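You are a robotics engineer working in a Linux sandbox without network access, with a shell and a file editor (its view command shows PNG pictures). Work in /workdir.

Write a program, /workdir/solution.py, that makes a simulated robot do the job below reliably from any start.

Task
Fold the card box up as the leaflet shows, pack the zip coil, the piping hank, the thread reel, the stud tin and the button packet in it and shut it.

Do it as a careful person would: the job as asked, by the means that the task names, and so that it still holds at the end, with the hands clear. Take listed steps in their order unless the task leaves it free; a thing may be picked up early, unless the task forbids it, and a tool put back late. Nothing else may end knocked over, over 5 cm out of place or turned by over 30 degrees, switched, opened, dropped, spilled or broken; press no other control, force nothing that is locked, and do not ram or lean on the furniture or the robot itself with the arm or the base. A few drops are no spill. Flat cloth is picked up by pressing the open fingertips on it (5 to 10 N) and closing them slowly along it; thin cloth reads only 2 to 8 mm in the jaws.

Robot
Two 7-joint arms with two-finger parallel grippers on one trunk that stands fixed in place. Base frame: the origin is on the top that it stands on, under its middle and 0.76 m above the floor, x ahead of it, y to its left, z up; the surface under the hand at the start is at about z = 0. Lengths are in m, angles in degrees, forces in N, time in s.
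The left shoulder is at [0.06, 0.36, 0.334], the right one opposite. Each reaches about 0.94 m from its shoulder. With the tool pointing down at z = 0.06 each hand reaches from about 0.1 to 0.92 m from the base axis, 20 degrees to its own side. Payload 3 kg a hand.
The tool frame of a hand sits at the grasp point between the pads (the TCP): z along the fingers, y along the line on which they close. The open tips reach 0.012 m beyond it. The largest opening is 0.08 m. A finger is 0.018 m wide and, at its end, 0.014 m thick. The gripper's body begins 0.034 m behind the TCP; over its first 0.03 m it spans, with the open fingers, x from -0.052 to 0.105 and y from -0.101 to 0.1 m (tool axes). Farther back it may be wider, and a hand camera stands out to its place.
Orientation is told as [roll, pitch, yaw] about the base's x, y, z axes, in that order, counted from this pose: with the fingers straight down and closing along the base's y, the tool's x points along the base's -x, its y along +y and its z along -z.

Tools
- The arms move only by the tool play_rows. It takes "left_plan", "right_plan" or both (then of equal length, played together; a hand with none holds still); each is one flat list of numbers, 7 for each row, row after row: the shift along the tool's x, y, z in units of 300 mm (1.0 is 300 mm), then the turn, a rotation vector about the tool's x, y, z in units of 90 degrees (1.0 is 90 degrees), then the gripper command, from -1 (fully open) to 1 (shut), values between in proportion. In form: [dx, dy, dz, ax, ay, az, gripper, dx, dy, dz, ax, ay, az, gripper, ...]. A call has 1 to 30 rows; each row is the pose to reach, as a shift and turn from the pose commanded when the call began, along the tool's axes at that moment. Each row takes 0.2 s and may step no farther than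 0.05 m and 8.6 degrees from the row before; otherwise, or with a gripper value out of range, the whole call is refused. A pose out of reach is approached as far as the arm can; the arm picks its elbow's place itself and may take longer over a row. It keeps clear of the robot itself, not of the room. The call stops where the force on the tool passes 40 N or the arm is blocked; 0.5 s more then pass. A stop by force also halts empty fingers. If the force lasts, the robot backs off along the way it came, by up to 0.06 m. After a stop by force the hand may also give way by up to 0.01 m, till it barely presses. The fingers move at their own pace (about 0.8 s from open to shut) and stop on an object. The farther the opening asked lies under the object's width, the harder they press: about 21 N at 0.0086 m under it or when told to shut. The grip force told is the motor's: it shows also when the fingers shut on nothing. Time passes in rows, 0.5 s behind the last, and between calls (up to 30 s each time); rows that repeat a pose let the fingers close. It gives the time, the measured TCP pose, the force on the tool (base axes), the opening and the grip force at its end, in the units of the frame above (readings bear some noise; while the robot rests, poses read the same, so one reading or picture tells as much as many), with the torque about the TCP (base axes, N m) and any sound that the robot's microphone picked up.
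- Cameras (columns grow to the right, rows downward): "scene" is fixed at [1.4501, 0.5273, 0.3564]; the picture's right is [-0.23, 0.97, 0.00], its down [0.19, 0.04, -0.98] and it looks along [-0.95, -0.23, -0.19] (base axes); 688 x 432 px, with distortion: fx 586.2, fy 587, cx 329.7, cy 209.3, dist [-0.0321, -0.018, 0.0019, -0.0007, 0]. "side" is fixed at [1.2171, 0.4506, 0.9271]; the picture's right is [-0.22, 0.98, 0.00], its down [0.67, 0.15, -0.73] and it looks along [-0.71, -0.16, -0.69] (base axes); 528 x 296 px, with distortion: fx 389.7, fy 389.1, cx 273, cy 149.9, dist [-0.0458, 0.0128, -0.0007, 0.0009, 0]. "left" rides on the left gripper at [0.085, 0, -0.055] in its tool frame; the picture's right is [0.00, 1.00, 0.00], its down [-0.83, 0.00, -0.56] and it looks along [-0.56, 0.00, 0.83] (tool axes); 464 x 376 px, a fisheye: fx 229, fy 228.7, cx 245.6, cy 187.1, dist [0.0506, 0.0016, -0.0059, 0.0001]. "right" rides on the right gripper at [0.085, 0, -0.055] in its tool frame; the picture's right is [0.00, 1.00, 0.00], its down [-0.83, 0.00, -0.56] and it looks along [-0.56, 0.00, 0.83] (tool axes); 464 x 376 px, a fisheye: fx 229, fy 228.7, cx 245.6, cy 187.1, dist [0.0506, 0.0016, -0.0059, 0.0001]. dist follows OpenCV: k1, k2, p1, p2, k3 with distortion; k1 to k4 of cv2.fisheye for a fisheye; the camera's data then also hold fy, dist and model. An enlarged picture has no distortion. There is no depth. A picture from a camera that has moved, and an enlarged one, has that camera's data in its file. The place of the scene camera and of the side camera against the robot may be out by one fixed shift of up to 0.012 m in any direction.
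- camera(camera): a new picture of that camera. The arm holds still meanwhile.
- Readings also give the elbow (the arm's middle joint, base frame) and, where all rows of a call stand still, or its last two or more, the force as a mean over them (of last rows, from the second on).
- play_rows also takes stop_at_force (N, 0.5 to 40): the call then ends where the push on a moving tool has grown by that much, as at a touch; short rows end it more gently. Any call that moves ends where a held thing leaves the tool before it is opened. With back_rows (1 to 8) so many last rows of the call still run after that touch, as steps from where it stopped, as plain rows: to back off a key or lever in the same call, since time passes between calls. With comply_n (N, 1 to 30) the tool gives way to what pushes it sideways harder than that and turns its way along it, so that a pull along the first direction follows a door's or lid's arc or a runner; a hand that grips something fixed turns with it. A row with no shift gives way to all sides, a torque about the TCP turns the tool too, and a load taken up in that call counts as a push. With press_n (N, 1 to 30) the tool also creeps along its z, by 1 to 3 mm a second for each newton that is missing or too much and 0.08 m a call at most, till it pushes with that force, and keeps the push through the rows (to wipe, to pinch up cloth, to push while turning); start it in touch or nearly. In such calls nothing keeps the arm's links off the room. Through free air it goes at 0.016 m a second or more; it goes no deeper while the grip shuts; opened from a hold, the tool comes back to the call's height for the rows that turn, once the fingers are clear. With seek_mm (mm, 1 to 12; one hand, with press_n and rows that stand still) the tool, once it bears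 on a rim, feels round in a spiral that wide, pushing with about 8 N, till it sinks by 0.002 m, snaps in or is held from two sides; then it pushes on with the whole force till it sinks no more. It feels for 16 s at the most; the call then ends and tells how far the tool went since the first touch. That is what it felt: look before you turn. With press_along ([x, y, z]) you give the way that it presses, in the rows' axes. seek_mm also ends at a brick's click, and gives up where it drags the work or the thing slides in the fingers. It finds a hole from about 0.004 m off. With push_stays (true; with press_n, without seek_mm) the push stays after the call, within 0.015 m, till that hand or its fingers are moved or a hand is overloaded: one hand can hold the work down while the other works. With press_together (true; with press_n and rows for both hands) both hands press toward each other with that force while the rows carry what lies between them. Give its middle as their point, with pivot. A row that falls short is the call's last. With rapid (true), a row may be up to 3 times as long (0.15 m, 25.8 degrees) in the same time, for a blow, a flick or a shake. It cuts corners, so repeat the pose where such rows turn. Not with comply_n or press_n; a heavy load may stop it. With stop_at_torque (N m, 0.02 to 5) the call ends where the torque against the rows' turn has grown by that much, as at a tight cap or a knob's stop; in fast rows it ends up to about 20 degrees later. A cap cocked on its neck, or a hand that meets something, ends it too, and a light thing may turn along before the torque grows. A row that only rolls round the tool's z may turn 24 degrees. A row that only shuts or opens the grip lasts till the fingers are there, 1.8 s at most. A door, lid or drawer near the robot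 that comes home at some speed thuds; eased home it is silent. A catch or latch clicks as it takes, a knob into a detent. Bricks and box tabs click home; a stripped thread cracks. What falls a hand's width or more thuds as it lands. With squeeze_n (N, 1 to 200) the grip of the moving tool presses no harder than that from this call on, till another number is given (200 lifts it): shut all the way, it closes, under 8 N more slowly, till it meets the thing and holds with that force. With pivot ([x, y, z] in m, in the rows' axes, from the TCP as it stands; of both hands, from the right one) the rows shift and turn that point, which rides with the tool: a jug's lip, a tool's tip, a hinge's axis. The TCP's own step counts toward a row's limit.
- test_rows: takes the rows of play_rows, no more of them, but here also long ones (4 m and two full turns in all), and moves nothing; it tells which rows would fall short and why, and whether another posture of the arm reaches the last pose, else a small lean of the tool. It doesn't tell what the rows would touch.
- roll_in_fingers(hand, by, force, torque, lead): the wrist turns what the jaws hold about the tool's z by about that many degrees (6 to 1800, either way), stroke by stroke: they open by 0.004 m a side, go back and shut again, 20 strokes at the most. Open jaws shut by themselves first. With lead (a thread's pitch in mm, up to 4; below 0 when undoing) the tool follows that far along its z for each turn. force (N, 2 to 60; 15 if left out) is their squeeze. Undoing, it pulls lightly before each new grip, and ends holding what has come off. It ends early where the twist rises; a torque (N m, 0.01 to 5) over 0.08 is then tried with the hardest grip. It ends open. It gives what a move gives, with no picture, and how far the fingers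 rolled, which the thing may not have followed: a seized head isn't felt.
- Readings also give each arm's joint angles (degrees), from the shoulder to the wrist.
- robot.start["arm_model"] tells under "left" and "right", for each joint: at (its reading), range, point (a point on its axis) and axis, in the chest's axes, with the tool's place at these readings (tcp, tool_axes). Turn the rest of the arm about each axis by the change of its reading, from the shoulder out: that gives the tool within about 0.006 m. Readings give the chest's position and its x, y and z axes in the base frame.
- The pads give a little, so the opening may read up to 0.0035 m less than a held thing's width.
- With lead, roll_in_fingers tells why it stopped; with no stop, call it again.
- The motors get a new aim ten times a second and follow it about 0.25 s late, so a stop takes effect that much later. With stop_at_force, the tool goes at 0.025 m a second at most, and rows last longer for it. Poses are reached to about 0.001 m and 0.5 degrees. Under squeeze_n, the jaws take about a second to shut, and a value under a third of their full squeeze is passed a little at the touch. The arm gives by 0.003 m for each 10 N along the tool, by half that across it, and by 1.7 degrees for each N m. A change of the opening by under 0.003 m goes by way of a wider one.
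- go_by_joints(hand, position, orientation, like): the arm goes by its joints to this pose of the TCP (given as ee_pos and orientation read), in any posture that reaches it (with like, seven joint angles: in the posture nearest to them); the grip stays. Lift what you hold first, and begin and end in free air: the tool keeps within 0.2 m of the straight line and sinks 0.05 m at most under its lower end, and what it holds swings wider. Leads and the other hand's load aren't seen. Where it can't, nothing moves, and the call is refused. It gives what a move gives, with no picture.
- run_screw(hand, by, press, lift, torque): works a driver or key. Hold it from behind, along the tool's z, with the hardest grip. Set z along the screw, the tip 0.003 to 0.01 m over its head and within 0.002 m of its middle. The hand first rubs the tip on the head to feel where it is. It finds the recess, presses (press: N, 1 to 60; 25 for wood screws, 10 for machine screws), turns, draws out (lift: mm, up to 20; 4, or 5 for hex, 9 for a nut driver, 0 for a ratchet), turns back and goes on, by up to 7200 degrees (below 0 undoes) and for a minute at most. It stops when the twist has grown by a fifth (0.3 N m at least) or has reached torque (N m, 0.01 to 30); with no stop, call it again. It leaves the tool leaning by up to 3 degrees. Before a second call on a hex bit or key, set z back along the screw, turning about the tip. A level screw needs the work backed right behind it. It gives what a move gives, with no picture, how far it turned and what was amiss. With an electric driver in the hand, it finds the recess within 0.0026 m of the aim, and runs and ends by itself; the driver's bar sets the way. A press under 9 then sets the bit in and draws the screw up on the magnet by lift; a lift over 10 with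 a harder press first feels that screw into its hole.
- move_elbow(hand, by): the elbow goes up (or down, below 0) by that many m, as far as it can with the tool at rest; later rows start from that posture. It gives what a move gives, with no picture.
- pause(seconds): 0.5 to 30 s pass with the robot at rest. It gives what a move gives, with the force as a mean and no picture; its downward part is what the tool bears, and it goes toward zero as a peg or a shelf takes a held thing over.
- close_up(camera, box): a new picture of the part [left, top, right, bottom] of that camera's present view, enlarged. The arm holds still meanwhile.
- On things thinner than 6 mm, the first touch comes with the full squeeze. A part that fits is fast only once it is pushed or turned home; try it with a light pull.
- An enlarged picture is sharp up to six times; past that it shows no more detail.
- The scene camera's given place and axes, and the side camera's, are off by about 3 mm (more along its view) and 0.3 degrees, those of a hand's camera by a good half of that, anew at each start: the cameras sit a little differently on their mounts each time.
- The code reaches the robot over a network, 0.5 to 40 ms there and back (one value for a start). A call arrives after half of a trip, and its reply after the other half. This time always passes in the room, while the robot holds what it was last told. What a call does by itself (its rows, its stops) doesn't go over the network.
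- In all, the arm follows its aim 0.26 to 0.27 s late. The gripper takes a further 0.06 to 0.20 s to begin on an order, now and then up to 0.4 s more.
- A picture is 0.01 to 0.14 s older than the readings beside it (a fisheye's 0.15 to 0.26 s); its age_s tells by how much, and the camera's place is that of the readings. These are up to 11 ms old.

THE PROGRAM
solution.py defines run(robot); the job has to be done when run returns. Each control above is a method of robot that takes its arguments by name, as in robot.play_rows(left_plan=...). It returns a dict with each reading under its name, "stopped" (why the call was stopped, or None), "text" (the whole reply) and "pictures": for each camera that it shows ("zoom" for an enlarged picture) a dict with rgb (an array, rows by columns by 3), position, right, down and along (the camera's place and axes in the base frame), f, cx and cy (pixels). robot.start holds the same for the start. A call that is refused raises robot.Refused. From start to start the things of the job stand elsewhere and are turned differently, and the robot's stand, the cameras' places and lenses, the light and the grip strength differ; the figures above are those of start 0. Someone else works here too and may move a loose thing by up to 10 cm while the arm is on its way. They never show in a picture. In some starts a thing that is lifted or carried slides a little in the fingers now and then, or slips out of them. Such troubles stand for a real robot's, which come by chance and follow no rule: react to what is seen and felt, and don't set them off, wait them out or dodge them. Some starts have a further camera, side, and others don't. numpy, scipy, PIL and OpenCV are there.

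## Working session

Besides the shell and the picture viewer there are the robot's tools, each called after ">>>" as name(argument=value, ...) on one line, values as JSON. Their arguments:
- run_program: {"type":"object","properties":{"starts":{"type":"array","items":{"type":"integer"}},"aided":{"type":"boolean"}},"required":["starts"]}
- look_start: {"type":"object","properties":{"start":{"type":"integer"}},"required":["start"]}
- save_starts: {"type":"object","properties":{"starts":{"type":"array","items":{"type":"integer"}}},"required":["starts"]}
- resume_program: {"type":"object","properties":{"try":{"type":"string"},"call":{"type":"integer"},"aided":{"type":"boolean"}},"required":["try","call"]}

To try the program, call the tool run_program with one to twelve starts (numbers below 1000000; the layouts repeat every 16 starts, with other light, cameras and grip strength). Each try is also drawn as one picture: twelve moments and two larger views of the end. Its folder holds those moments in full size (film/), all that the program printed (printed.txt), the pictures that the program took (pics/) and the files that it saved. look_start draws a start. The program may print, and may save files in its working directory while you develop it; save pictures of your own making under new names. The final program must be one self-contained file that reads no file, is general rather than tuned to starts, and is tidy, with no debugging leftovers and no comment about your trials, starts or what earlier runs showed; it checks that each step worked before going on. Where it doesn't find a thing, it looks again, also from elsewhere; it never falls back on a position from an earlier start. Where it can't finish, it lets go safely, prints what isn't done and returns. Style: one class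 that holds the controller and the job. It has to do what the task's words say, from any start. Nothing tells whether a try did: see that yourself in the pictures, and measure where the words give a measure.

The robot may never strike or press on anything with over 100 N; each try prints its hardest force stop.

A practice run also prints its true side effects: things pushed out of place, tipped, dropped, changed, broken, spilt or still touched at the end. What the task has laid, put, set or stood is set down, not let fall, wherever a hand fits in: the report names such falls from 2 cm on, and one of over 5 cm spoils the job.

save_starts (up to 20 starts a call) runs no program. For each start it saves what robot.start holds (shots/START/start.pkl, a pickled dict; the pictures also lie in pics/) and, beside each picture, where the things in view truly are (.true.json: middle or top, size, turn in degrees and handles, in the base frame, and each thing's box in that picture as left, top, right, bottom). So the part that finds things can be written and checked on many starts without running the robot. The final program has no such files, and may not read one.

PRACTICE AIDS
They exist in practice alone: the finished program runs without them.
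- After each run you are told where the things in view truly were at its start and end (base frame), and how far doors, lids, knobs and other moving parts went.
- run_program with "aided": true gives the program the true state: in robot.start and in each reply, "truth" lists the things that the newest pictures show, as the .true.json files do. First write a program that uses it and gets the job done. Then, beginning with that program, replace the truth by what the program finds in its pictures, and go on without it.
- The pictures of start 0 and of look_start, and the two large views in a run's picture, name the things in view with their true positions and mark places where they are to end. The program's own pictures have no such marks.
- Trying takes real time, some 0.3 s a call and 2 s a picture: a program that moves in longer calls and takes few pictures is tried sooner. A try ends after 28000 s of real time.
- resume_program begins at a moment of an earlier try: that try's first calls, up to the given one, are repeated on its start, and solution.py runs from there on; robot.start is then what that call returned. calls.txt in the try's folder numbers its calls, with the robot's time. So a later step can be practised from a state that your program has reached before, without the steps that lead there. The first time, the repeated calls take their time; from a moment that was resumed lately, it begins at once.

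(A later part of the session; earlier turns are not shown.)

```bash
cd /workdir && sed -n 1,270p src/4_motion.py
```

```text
# -------------------------------------------------------------------------------------------------------- controller

LATTICE = np.stack(np.meshgrid(np.arange(0.12, 0.47, 0.015), np.arange(0.07, 0.54, 0.015), np.arange(-186, 181, 6),
                               indexing="ij"), -1)


class BoxPacker:
    """The controller and the job. A stopped move raises InterruptedError, a step that can't be done RuntimeError."""

    def __init__(self, robot):
        self.robot = robot
        self.readings = dict(robot.start)
        self.aim = {hand: self.pose(hand) for hand in HANDS}
        self.opening = {hand: min(self.readings[f"{hand}_grip_width"], 0.08) for hand in HANDS}
        self.random = np.random.default_rng(0)
        self.busy, self.gripping, self.shunned, self.heard = [], {}, [], ""
        self.place, self.locked = None, False
        self.angles = dict.fromkeys(PANELS, 0.0)
        self.leaflet = self.leaflet_foot = self.tray = self.table_edge = None

    # ------------------------------------------------------------------------------------------ readings and moves

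    def call(self, control, **arguments):
        reply = getattr(self.robot, control)(**arguments)
        self.readings.update(reply)
        self.heard += "".join(line for line in reply["text"].splitlines() if line.startswith("heard"))
        return reply

    def pose(self, hand):
        rotation = Rotation.from_euler("xyz", self.readings[f"{hand}_orientation"], degrees=True).as_matrix() @ DOWN
        return np.array(self.readings[f"{hand}_ee_pos"]), rotation

    def joints(self, hand):
        return np.radians(SIGNS[hand] * self.readings[f"{hand}_joint angles"] + OFFSETS)

    def force(self, hand):
        return np.array(self.readings[f"{hand}_force"])

    def on_table(self, point, rotation=np.eye(3)):
        """A pose given in the box's frame, in the base frame."""
        frame, origin = place_frame(self.place)
        return origin + frame @ point, frame @ rotation

    def play(self, hand, rows, **options):
        """Plays rows of (point, rotation, opening). Card may slip from the jaws unheeded unless they have taken it."""
        while rows:
            part, (origin, axes) = rows[:30], self.aim[hand]
            plan = [np.r_[axes.T @ (p - origin) / 0.3, Rotation.from_matrix(axes.T @ r).as_rotvec() / (np.pi / 2), 1 - w / 0.04]
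                    for p, r, w in part]
            reply = self.call("play_rows", **{f"{hand}_plan": np.concatenate(plan).tolist()}, **options)
            stop = reply["stopped"] or ("out of reach" if "out of reach" in reply["text"] else "")
            self.aim[hand], self.opening[hand], rows = part[-1][:2], part[-1][2], rows[30:]
            if stop:
                self.aim.update({h: self.pose(h) for h in HANDS if h == hand or "force" in stop})
                slip = re.search(r"row (\d+).*left the tool", stop)
                if not slip or hand in self.gripping:
                    raise InterruptedError(stop)
                rows = part[max(int(slip[1]) - 2, 0):] + rows

    def move(self, hand, *stops, step=0.04, **options):
        """Goes straight from stop to stop; each is a point or a dict of `point`, `rotation`, `opening`, `step`."""
        (point, rotation), opening, rows = self.aim[hand], self.opening[hand], []
        for stop in stops:
            stop = stop if isinstance(stop, dict) else dict(point=stop)
            goal, facing, opening = stop.get("point", point), stop.get("rotation", rotation), stop.get("opening", opening)
            spin = Rotation.from_matrix(rotation.T @ facing).as_rotvec()
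            count = max(1, int(np.ceil(max(norm(goal - point) / stop.get("step", step), np.degrees(norm(spin)) / 8))))
            rows += [(point + (goal - point) * k, rotation @ Rotation.from_rotvec(spin * k).as_matrix(), opening)
                     for k in np.arange(1, count + 1) / count]
            point, rotation = goal, facing
        self.play(hand, rows, **options)

    def grip(self, hand, opening, rows=4, **options):
        self.play(hand, [(*self.aim[hand], opening)] * rows, **options)

    def push(self, hand, way, newtons, step, ease=False):
        """Creeps along a way until the hand pushes with that force, or back if it may ease; tells whether it does."""
        for _ in range(6):
            missing = newtons + self.force(hand) @ way
            if ease and missing < -3:
                self.move(hand, self.aim[hand][0] + way * missing / 4000, step=step)
                return True
            if missing < 1.5 + 0.04 * newtons:
                return True
            self.move(hand, self.aim[hand][0] + way * np.clip(missing / 3000, 0.001, 0.0035), step=step)
        return False

    def take(self, hand, rows=5, squeeze=200):
        """Shuts the jaws and gives the width of what they hold."""
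        self.gripping[hand] = 0.08
        self.grip(hand, 0, rows, squeeze_n=squeeze)
        self.gripping[hand] = np.clip(self.readings[f"{hand}_grip_width"] + 0.009, 0.03, 0.08)
        return self.readings[f"{hand}_grip_width"]

    def release(self, hand):
        if hand in self.gripping:
            self.grip(hand, self.gripping[hand], 3, squeeze_n=200)
            del self.gripping[hand]

    def let_go(self):
        """Opens what grips and lifts the hands that are at work, the one that came last first."""
        while self.busy:
            hand = self.busy.pop()
            for aside in (0, 0, 0.02, 0.04):
                with contextlib.suppress(InterruptedError):
                    self.release(hand)
                    point = self.pose(hand)[0]
                    point += aside * unit((point - FOOT[OTHER[hand]]) * [1, 1, 0])
                    self.move(hand, dict(point=point + Z * 0.003, step=0.004), above(point))
                    break

    # -------------------------------------------------------------------------------------------------- clearances

    def room_for_spheres(self, centres, radii):
        """Clearance of spheres on a forearm or hand from the leaflet, the tray, the robot's pole and its feet."""
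        x, y, z = np.moveaxis(centres, -1, 0)
        room = np.minimum(block_distance(centres, self.leaflet) - 0.01, block_distance(centres, self.tray))
        room = np.minimum(room, np.hypot(x + 0.11 * z, y) - np.where(z < 0.16, 0.075, 0.04))
        to_foot = np.sqrt((x - FOOT["left"][0]) ** 2 + (np.abs(y) - FOOT["left"][1]) ** 2 + np.maximum(z - 0.12, 0) ** 2)
        walls = np.minimum(np.minimum(x + 0.21, 0.85 - x), np.minimum(y + 0.53, 0.85 - y))
        return (np.minimum(np.minimum(room, to_foot - 0.107), walls) - radii).min(-1)

    def room_for_arm(self, hand, spheres, blocks):
        """Clearance of an arm from the room, both shoulders and the tall parts of the box."""
        links = ARM & ~PALM
        room = np.minimum(self.room_for_spheres(spheres[..., ARM, :], RADII[ARM]), (spheres[..., links, 2] - RADII[links]).min(-1) - 0.07)
        room = np.minimum(room, sphere_gap(spheres[..., WRIST, :], RADII[WRIST], spheres[..., SHOULDER, :], RADII[SHOULDER]) + 0.006)
        shoulder = FOOT[OTHER[hand]] + np.outer((0.17, 0.25, 0.333), Z)
        room = np.minimum(room, sphere_gap(spheres[..., ARM, :], RADII[ARM], shoulder, np.full(3, 0.06)))
        for block in blocks:
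            room = np.minimum(room, (block_distance(spheres[..., links, :], block) - RADII[links]).min(-1))
        return room

    @staticmethod
    def card_blocks(place, states, least_height=0.0):
        frame, origin = place_frame(place)
        return [(frame @ r, origin + frame @ s, low, high) for state in states for r, s, low, high in raised_blocks(state).values()
                if s[2] + np.maximum(r[2] * low, r[2] * high).sum() > least_height]

    def overhang(self, places, rim):
        """How far the box's weight lies beyond a safe line inside the table's left edge."""
        s = np.sin(np.radians(places[..., 2]))
        weight = np.maximum(-0.04 * s, -0.08 * s) if rim[:, 0].min() < -0.25 else np.maximum(0.035, -0.07 * s)
        return places[..., 1] + weight + 0.035 - self.table_edge

    def supported(self, job, places):
        """Whether the spot of the box on which a job presses lies on the table."""
        return "pressed" not in job or places[..., 1] + job["pressed"] * np.sin(np.radians(places[..., 2])) < self.table_edge - 0.003

    def room_for_box(self, places, rim, leeway=0.0):
        """Clearance of the card's rim at the places. What lies flat passes under the robot's foot and pole."""
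        yaw = np.radians(places[..., 2:])
        c, s = np.cos(yaw), np.sin(yaw)
        x, y = places[..., :1] + c * rim[:, 0] - s * rim[:, 1], places[..., 1:2] + s * rim[:, 0] + c * rim[:, 1]
        ground = np.stack([x, y, 0 * x], -1)
        room = np.minimum(block_distance(ground, self.leaflet_foot), block_distance(ground + np.outer(rim[:, 2], Z), self.tray))
        up = rim[:, 2] > 0.008
        behind, aside = FOOT["left"][0] - x[..., up], y[..., up] - FOOT["left"][1]
        to_foot = np.hypot(behind - np.clip(behind, 0, 0.1), aside) - 0.078 - 0.3 * np.clip(behind, 0, 0.06)
        room[..., up] = np.minimum(room[..., up], np.minimum(to_foot, np.hypot(x[..., up], y[..., up]) - 0.055))
        return np.minimum(np.minimum(room, x + 0.22).min(-1), leeway - self.overhang(places, rim))

    # ---------------------------------------------------------------------------------------------------- postures

    def postures(self, hand, options, place, blocks, step=9.0, most=60, avoid=None):
        """Postures that carry a hand through options of a bundle: arrays of clearance, merit, option and joint path."""
        if not options["options"]:
            return None
        frame, origin = place_frame(place)
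        points, rotations = origin + options["points"] @ frame.T, frame @ options["rotations"]
        palm = points[..., None, :] + SPHERES[PALM, 1:4] @ np.swapaxes(rotations, -1, -2)
        room = np.minimum(self.room_for_spheres(palm, RADII[PALM]),
                          self.room_for_spheres(tip_spheres(points, rotations, options["width"]), 0.012)).min(1)
        if avoid is not None:
            pressed = points[:, -1, 1] < self.table_edge - 0.015
            apart = sphere_gap(palm[:, -1, None, None], RADII[PALM], avoid[..., WRIST, :], RADII[WRIST]).min(2).max(1)
            room = np.where(pressed, np.minimum(room, apart), -1)
        wrist = norm(points - 0.207 * rotations[..., 2] - FOOT[hand] - 0.333 * Z).min(1)
        rank = np.minimum(room, 0.018) + options["merit"] + 0.3 * np.minimum(wrist - 0.3, 0)
        chosen = [i for i in np.argsort(-rank) if room[i] > -0.003 and wrist[i] > 0.19][:most]
        if not chosen:
            return None
        joints, index = solve_arm(hand, points[chosen, 0], rotations[chosen, 0], step)
        index, (low, high) = np.array(chosen)[index], LIMITS[hand]
        clear, path = np.minimum(room[index], 0.018), np.zeros((len(index), 0, 7))
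        for k in range(points.shape[1]):
            if not len(index):
                return None
            if k:
                joints, miss = follow(hand, joints, points[index, k], rotations[index, k])
                clear = np.where(miss > 0.003, -1, clear)
            slack = np.minimum(joints - low, high - joints)
            slack[:, 3] = np.minimum(2 * slack[:, 3], -0.6 - joints[:, 3])
            clear = np.minimum(clear, np.minimum(0.15 * (slack.min(1) - 0.06), self.room_for_arm(hand, arm_spheres(hand, joints), blocks)))
            path, good = np.concatenate([path, joints[:, None]], 1), clear > -0.003
            joints, index, clear, path = joints[good], index[good], clear[good], path[good]
        if not len(index):
            return None
        start = path[:, 0]
        merit = (options["merit"][index] - 0.004 * start[:, 2] ** 2 - 0.002 * np.abs(start[:, 4]) - 0.008 * (np.abs(start[:, 1]) < 0.1)
                 - 0.001 * np.abs(start - self.joints(hand)).sum(1) + self.random.normal(0, 0.0005, len(index)))
        for posture in (q for name, q in self.shunned if name == hand):
            merit -= 0.02 * (np.abs(start - posture).max(1) < 0.3)
        return clear, merit, index, path

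    def plan_hand(self, hand, work, hold, place, states):
        """The best postures for `hand` to do the work while the other one holds, or keeps away if `hold` is None."""
        other, blocks = OTHER[hand], self.card_blocks(place, states, 0.075)
        found = self.postures(hand, work, place, blocks)
        if found is None:
            return None
        clear, merit, index, path = found
        best = []
        for i in np.argsort(-clear - merit):
            if len(best) < 10 and all(np.abs(path[i, 0] - path[j, 0]).max() > 0.45 for j in best):
                best.append(i)
        spheres = arm_spheres(hand, path[best])
        if hold is None:
            idle = np.vstack([self.joints(other), PARKED[other]])
            room = np.minimum(self.room_in_passing(other, idle, self.card_blocks(place, states)) + 0.01, 0.018)
            partner = room, np.r_[0.006, 0, 0, 0], None, idle[:, None]
        else:
            partner = self.postures(other, hold, place, blocks, 15.0, 36, spheres)
            if partner is None:
                return None
        partner_spheres, plan = arm_spheres(other, partner[3][:, -1]), None
        for i, poses in zip(best, spheres):
            both, alive = np.minimum(partner[0], clear[i]), np.arange(len(partner[0]))
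            for pose in poses[::-1]:
                alive = alive[both[alive] + merit[i] + partner[1][alive] > (plan["score"] if plan else -0.1)]
                if len(alive):
                    both[alive] = np.minimum(both[alive], sphere_gap(partner_spheres[alive], RADII, pose, RADII))
            score = both[alive] + merit[i] + partner[1][alive] + 5 * np.minimum(both[alive], 0)
            if len(alive) and (plan is None or score.max() > plan["score"]):
                j = alive[score.argmax()]
                plan = dict(score=score.max(), clear=both[j], hand=hand, work=work["options"][index[i]],
                            hold=hold and hold["options"][partner[2][j]], postures={hand: path[i, 0], other: partner[3][j, 0]})
        return plan

    def plan_job(self, job, place):
        if not self.supported(job, place):
            return None
        plans = [self.plan_hand(hand, work, hold, place, job["states"])
                 for work, hold in job["pairs"] for hand in job.get("hands", HANDS)]
        plan = max((p for p in plans if p and p["clear"] > 0), key=lambda p: p["score"], default=None)
        return plan if plan and ("needs" not in job or job["needs"](place)) else None

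    def plan_alone(self, options, width=0.0, hands=HANDS, place=None):
        """The best way for one hand to follow one of the options, which are given in the base frame."""
        place = self.place if place is None else place
        frame, origin = place_frame(place)
        local = [dict(o, poses=[(frame.T @ (p - origin), frame.T @ r) for p, r in o["poses"]]) for o in options]
        return self.plan_job(dict(pairs=[(bundle(local, width), None)], states=[self.angles], hands=hands), place)

    # ------------------------------------------------------------------------------------------------------ travel

    def room_in_passing(self, hand, joints, blocks, other=None):
        spheres, tool = arm_spheres(hand, joints), joint_frames(hand, joints)[:, 7]
        room = self.room_for_arm(hand, spheres, ())
        if other is not None:
            room = np.minimum(room, sphere_gap(spheres, RADII, arm_spheres(OTHER[hand], other), RADII))
        tips = tip_spheres(tool[:, :3, 3], tool[:, :3, :3], self.opening[hand])
        centres, radii = np.concatenate([spheres[:, WRIST], tips], 1), np.r_[RADII[WRIST], np.full(4, 0.016)]
        room = np.minimum(room, np.minimum(self.room_for_spheres(tips, 0.016), (centres[..., 2] - radii).min(-1) - 0.045))
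        for block in blocks:
            room = np.minimum(room, (block_distance(centres, block) - radii).min(-1) - 0.01)
        return room

    def wish(self, hand, joints, target):
        """A posture worth trying next: the hand shifted, the arm parked, or something on the way to the target."""
```

```bash
cd /workdir && sed -n 271,500p src/4_motion.py
```

```text
        kind, noise = self.random.integers(6), self.random.normal(0, 1, 7)
        if kind < 2:
            tool = joint_frames(hand, joints[None])[:, 7]
            joints = follow(hand, joints[None], tool[:, :3, 3] + 0.08 * noise[:3] + 0.1 * kind * Z, tool[:, :3, :3])[0][0]
        elif kind == 2:
            joints = np.r_[PARKED[hand][self.random.integers(len(PARKED[hand]))][:6], (joints[6] + target[6]) / 2]
        else:
            joints = joints + (target - joints) * self.random.uniform(0, 1.2) + 0.2 * (kind - 3) * noise
        return np.clip(joints, LIMITS[hand][0] + 0.1, LIMITS[hand][1] - 0.1)

    def route(self, goal, direct):
        """Pairs of postures that lead to a goal with one arm moving at a time, found by growing a tree from either end."""
        ends, blocks = np.array([[self.joints(hand) for hand in HANDS], goal]), self.card_blocks(self.place, [self.angles])
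        rooms = np.array([[self.room_in_passing(HANDS[i], end[i:i + 1], blocks, end[1 - i])[0] for i in (0, 1)] for end in ends])

        def advance(pair, i, posture):
            line = np.linspace(pair[i], posture, int(np.abs(posture - pair[i]).max() / 0.06) + 2)
            need = (rooms[:, i] + 0.03 * np.abs(line[:, None] - ends[:, i]).max(2)).min(1) - 0.003
            free = self.room_in_passing(HANDS[i], line, blocks, pair[1 - i]) > np.minimum(need, 0.012)
            moved = pair.copy()
            moved[i] = line[-1 if free.all() else max(free.argmin() - 2, 0)]
            return moved

        def join(a, b):
            for i in (0, 1):
                middle = advance(a, i, b[i])
                if (middle[i] == b[i]).all() and (advance(middle, 1 - i, b[1 - i]) == b).all():
                    return [middle, b]
            return None

        trees, path = [[[end]] for end in ends], [*ends] if direct and join(*ends) else None
        for attempt in range(1200 * (rooms[1].min() > -0.01)):
            if path:
                break
            grown, met, i = trees[attempt % 2], trees[1 - attempt % 2], self.random.integers(2)
            branch = grown[int(len(grown) * self.random.uniform() ** 0.6)] if attempt % 10 > 1 else grown[0]
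            node = advance(branch[-1], i, self.wish(HANDS[i], branch[-1][i], met[0][0][i]))
            if np.abs(node - branch[-1]).max() > 0.15 and abs(node[i, 1]) > 0.1:
                grown.append(branch + [node])
                for nearest in [min(met, key=lambda b: np.abs(b[-1] - node).sum()), met[self.random.integers(len(met))]]:
                    if not path and join(*(node, nearest[-1])[::-1 if attempt % 2 else 1]):
                        path = (grown[-1] + nearest[::-1])[::-1 if attempt % 2 else 1]
        route, at = path and [path[0]], 0
        while path and at < len(path) - 1:
            for k in range(len(path) - 1 if direct or at else 1, at, -1):
                steps = join(path[at], path[k])
                if steps:
                    break
            route, at = route + (steps or [path[k]]), k
        return route

    @staticmethod
    def legs(hand, start, goal):
        """Splits a move by joints so that the tool keeps near a straight line in each leg."""
        for count in itertools.count(1):
            track = joint_frames(hand, np.linspace(start, goal, 8 * count + 1))[:, 7, :3, 3]
            parts = [track[8 * i:8 * i + 9] for i in range(count)]
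            if all(norm(p - np.linspace(p[0], p[-1], 9)).max() < 0.12 and p[:, 2].min() > p[[0, -1], 2].min() - 0.03 for p in parts):
                break
        choices = [[start + (goal - start) * (i + d) / count for d in (0, -0.15, 0.15, -0.3, 0.3)] for i in range(1, count)]
        return [next((q for q in c if abs(q[1]) > 0.1), c[0]) for c in choices] + [goal]

    def travel(self, hand, start, goal):
        """Moves one arm by its joints and tells whether it kept to the way."""
        for posture in self.legs(hand, start, goal):
            tool = joint_frames(hand, posture)[7]
            try:
                reply = self.call("go_by_joints", hand=hand, position=tool[:3, 3].tolist(),
                                  orientation=Rotation.from_matrix(tool[:3, :3] @ DOWN).as_euler("xyz", degrees=True).tolist(),
                                  like=(SIGNS[hand] * (np.degrees(posture) - OFFSETS)).tolist())
            except self.robot.Refused:
                return False
            self.aim[hand] = self.pose(hand) if reply["stopped"] else (tool[:3, 3], tool[:3, :3])
            if reply["stopped"] or np.abs(self.joints(hand) - posture).max() > 0.25:
                return False
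        return True

    def take_postures(self, goals):
        """Brings both arms to their postures; where one refuses or strays, a new route is found from there."""
        for attempt in range(4):
            route = self.route([goals[hand] for hand in HANDS], attempt == 0)
            if route is None:
                break
            if all(self.travel(hand, a[i], b[i]) for a, b in zip(route, route[1:]) for i, hand in enumerate(HANDS)
                   if np.abs(b[i] - a[i]).max() > 0.01):
                return True
        self.shunned += list(goals.items())
        return False

    # --------------------------------------------------------------------------------------------- placing the box

    def box_ways(self):
        """The cost of sliding the box to each place of the lattice, and a function that gives the way there."""
        rim, nodes = card_rim(self.angles), LATTICE.reshape(-1, 3)
        leeway = max(self.overhang(self.place, rim) + 0.006, 0)
        room = np.concatenate([self.room_for_box(part, rim, leeway) for part in np.array_split(nodes, 20)])
        least = min(self.room_for_box(self.place, rim, leeway) - 0.004, 0.002)
        toll = np.where(room > least, 1 + 300 * np.maximum(0.012 - room, 0), np.inf)
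        grid, links = np.arange(len(nodes)).reshape(LATTICE.shape[:3]), []
        for step in [s for s in itertools.product((-1, 0, 1), repeat=3) if s > (0, 0, 0)]:
            a, b = (grid[tuple(slice(max(k * d, 0), n + min(k * d, 0)) for d, n in zip(step, grid.shape))].ravel() for k in (1, -1))
            cost = place_span(nodes[a], nodes[b]) * (toll[a] + toll[b]) / 2
            links.append(np.c_[a, b, cost][np.isfinite(cost)])
        near = np.flatnonzero((place_span(nodes, self.place) < 0.03) & np.isfinite(toll))
        links.append(np.c_[np.full(len(near), len(nodes)), near, (place_span(nodes[near], self.place) + 1e-6) * toll[near]])
        a, b, cost = np.vstack(links).T
        graph = sparse.csr_matrix((cost, (a.astype(int), b.astype(int))), shape=(len(nodes) + 1,) * 2)
        costs, previous = dijkstra(graph, directed=False, indices=len(nodes), return_predecessors=True)

        def way_to(node):
            way = []
            while node != len(nodes):
                way, node = [nodes[node]] + way, previous[node]
            way, kept = np.array([self.place] + way), [0]
            rooms = np.minimum(self.room_for_box(way, rim, leeway), 0.011) - 0.001
            while kept[-1] < len(way) - 1:
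                at = kept[-1]
                kept.append(next(k for k in range(len(way) - 1, at, -1) if k == at + 1 or (
                    self.room_for_box(place_line(way[at], way[k], 0.012), rim, leeway) > np.interp(
                        np.linspace(at, k, len(place_line(way[at], way[k], 0.012))), np.arange(len(way)), rooms)).all()))
            return np.vstack([way[:1]] + [place_line(way[a], way[b], 0.03)[1:] for a, b in zip(kept, kept[1:])])

        return costs[:-1], way_to

    def ease(self, job, places):
        """A quick guess at how well the arms can do a job at the places."""
        pairs = [(work, hold) for work, hold in job["pairs"] if work["options"] and (hold is None or hold["options"])]
        if not pairs:
            return np.zeros(len(places))
        work, hold = pairs[len(pairs) // 2]
        spots = [b["points"][:, 1:, :2].mean(0) for b in (work, hold or work)]
        yaw = np.radians(places[:, 2:])
        spots = [np.stack([places[:, :1] + np.cos(yaw) * s[:, 0] - np.sin(yaw) * s[:, 1],
                           places[:, 1:2] + np.sin(yaw) * s[:, 0] + np.cos(yaw) * s[:, 1], 0 * yaw * s[:, 0]], -1) for s in spots]
        to_foot = [norm(s - FOOT["left"]).min(1) for s in spots]
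        free = sum(np.minimum(block_distance(s, self.leaflet_foot).min(1), 0.1) for s in spots)
        leftwards = (spots[0].mean(1) - spots[1].mean(1)) @ (0.5, 0.85, 0)
        return 0.5 * free + np.max([np.minimum(to_foot[a], 0.32) + np.minimum(to_foot[1 - a], 0.22) + 0.25 * s * leftwards
                                    for a, s in ((0, 1), (1, -1))], 0)

    def find_place(self, job, rim, ahead):
        """The way to a place where the job, and if possible the jobs ahead, can be done with room to spare."""
        costs, way_to = self.box_ways()
        low, high = job.get("yaws", (-999, 999))
        places = LATTICE.reshape(-1, 3)
        nodes = np.flatnonzero(np.isfinite(costs) & (places[:, 2] > low) & (places[:, 2] < high) & self.supported(job, places + 0.004 * Y))
        room = np.concatenate([self.room_for_box(part, rim) for part in np.array_split(places[nodes], 20)])
        nodes, room = nodes[room > 0.007], room[room > 0.007]
        places = places[nodes]
        promise = self.ease(job, places) + sum(0.5 * self.ease(j, places) for j in ahead) + np.minimum(room, 0.025) - 0.12 * costs[nodes]
        best, best_worth = None, 0.0
        for attempt in range(min(90, len(places))):
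            i = promise.argmax()
            span = place_span(places, places[i])
            promise -= np.where(span < 0.03, 1, 0.02 * np.exp(-span / 0.08))
            plan = self.plan_job(job, places[i])
            worth = plan and min(plan["clear"], room[i], 0.012) * (1 + sum(
                j.get("yaws", (-999,))[0] < places[i, 2] and self.plan_job(j, places[i]) is not None for j in ahead))
            if plan and worth > best_worth:
                best, best_worth = nodes[i], worth
            if best_worth >= np.interp(attempt, [0, 12, 30, 60], [0.011 * (1 + len(ahead)), 0.011, 0.008, 0.004]):
                break
        return None if best is None else way_to(best)

    def slide_box(self, way):
        """Slides the box along a way, in as many grips as that takes."""
        for _ in range(4):
            grips = grip_options(self.angles)
            for count in sorted({len(way), 2 * len(way) // 3 + 1, len(way) // 3 + 1, 3, 2} & set(range(2, len(way) + 1)))[::-1]:
                frames = [place_frame(place) for place in way[:count]]
                plan = self.plan_alone([option([(o + f @ g["pose"][0], f @ g["pose"][1]) for f, o in frames], g["merit"], grip=g)
                                        for g in grips], 0.04)
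                if plan:
                    break
            else:
                return
            if not self.take_postures(plan["postures"]):
                continue
            if not self.confirm_place():
                return
            with contextlib.suppress(InterruptedError):
                self.drag(plan["hand"], plan["work"]["grip"], way[1:count])
            self.let_go()
            self.locate_box()
            if count == len(way) or place_span(self.place, way[count - 1]) > 0.03:
                return
            way = np.vstack([self.place, way[count:]])

    def drag(self, hand, grip, places):
        point, rotation = self.on_table(*grip["pose"])
        self.busy.append(hand)
        self.move(hand, dict(point=above(point), rotation=rotation, opening=grip["width"]), squeeze_n=200)
        if grip["panel"] == "floor":
            self.move(hand, point + Z * 0.012, dict(point=point + Z * 0.001, step=0.004), dict(point=point - Z * 0.002, step=0.001))
            self.push(hand, -Z, 6, 0.001)
            self.gripping[hand] = 0.08
            self.grip(hand, SLOT_SPAN - 0.008, 6, squeeze_n=12)
            held = abs(self.readings[f"{hand}_grip_width"] - SLOT_SPAN) < 0.003
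        else:
            self.move(hand, point, step=0.02)
            held = self.take(hand, squeeze=15) > 0.001
        if held and len(places):
            sunk = self.aim[hand][0] - point
            try:
                self.move(hand, *[dict(point=o + f @ grip["pose"][0] + sunk, rotation=f @ grip["pose"][1])
                                  for f, o in map(place_frame, places)], step=0.014)
            finally:
                point, rotation = self.pose(hand)
                frame = rotation @ grip["pose"][1].T
                yaw = np.degrees(np.arctan2(frame[1, 0], frame[0, 0]))
                self.place = np.r_[(point - frame @ grip["pose"][0])[:2], (yaw - places[-1, 2] + 180) % 360 - 180 + places[-1, 2]]

    def stage(self, make_job, ahead=(), arms=True):
        """Brings the box and both arms to where a job can be done, and gives the plan for it."""
        for attempt in range(8):
            job = make_job()
            rim = np.unique(np.vstack([card_rim(state) for state in job["states"] + [self.angles]]).round(4), axis=0)
            low, high = job.get("yaws", (-999, 999))
            fits = self.room_for_box(self.place, rim) > 0.001 and low - 10 < self.place[2] < high + 10
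            plan = self.plan_job(job, self.place) if fits else None
            if plan is None or plan["clear"] < (0.005 if attempt == 0 else 0.001):
                way = self.find_place(job, rim, [make() for make in ahead] if attempt == 0 else [])
                if way is not None:
                    self.slide_box(way)
                    continue
                if plan is None:
                    break
            if plan and (not arms or self.take_postures(plan["postures"]) and self.confirm_place()):
                return plan
        raise RuntimeError("no place was found at which both hands reach the box")
```

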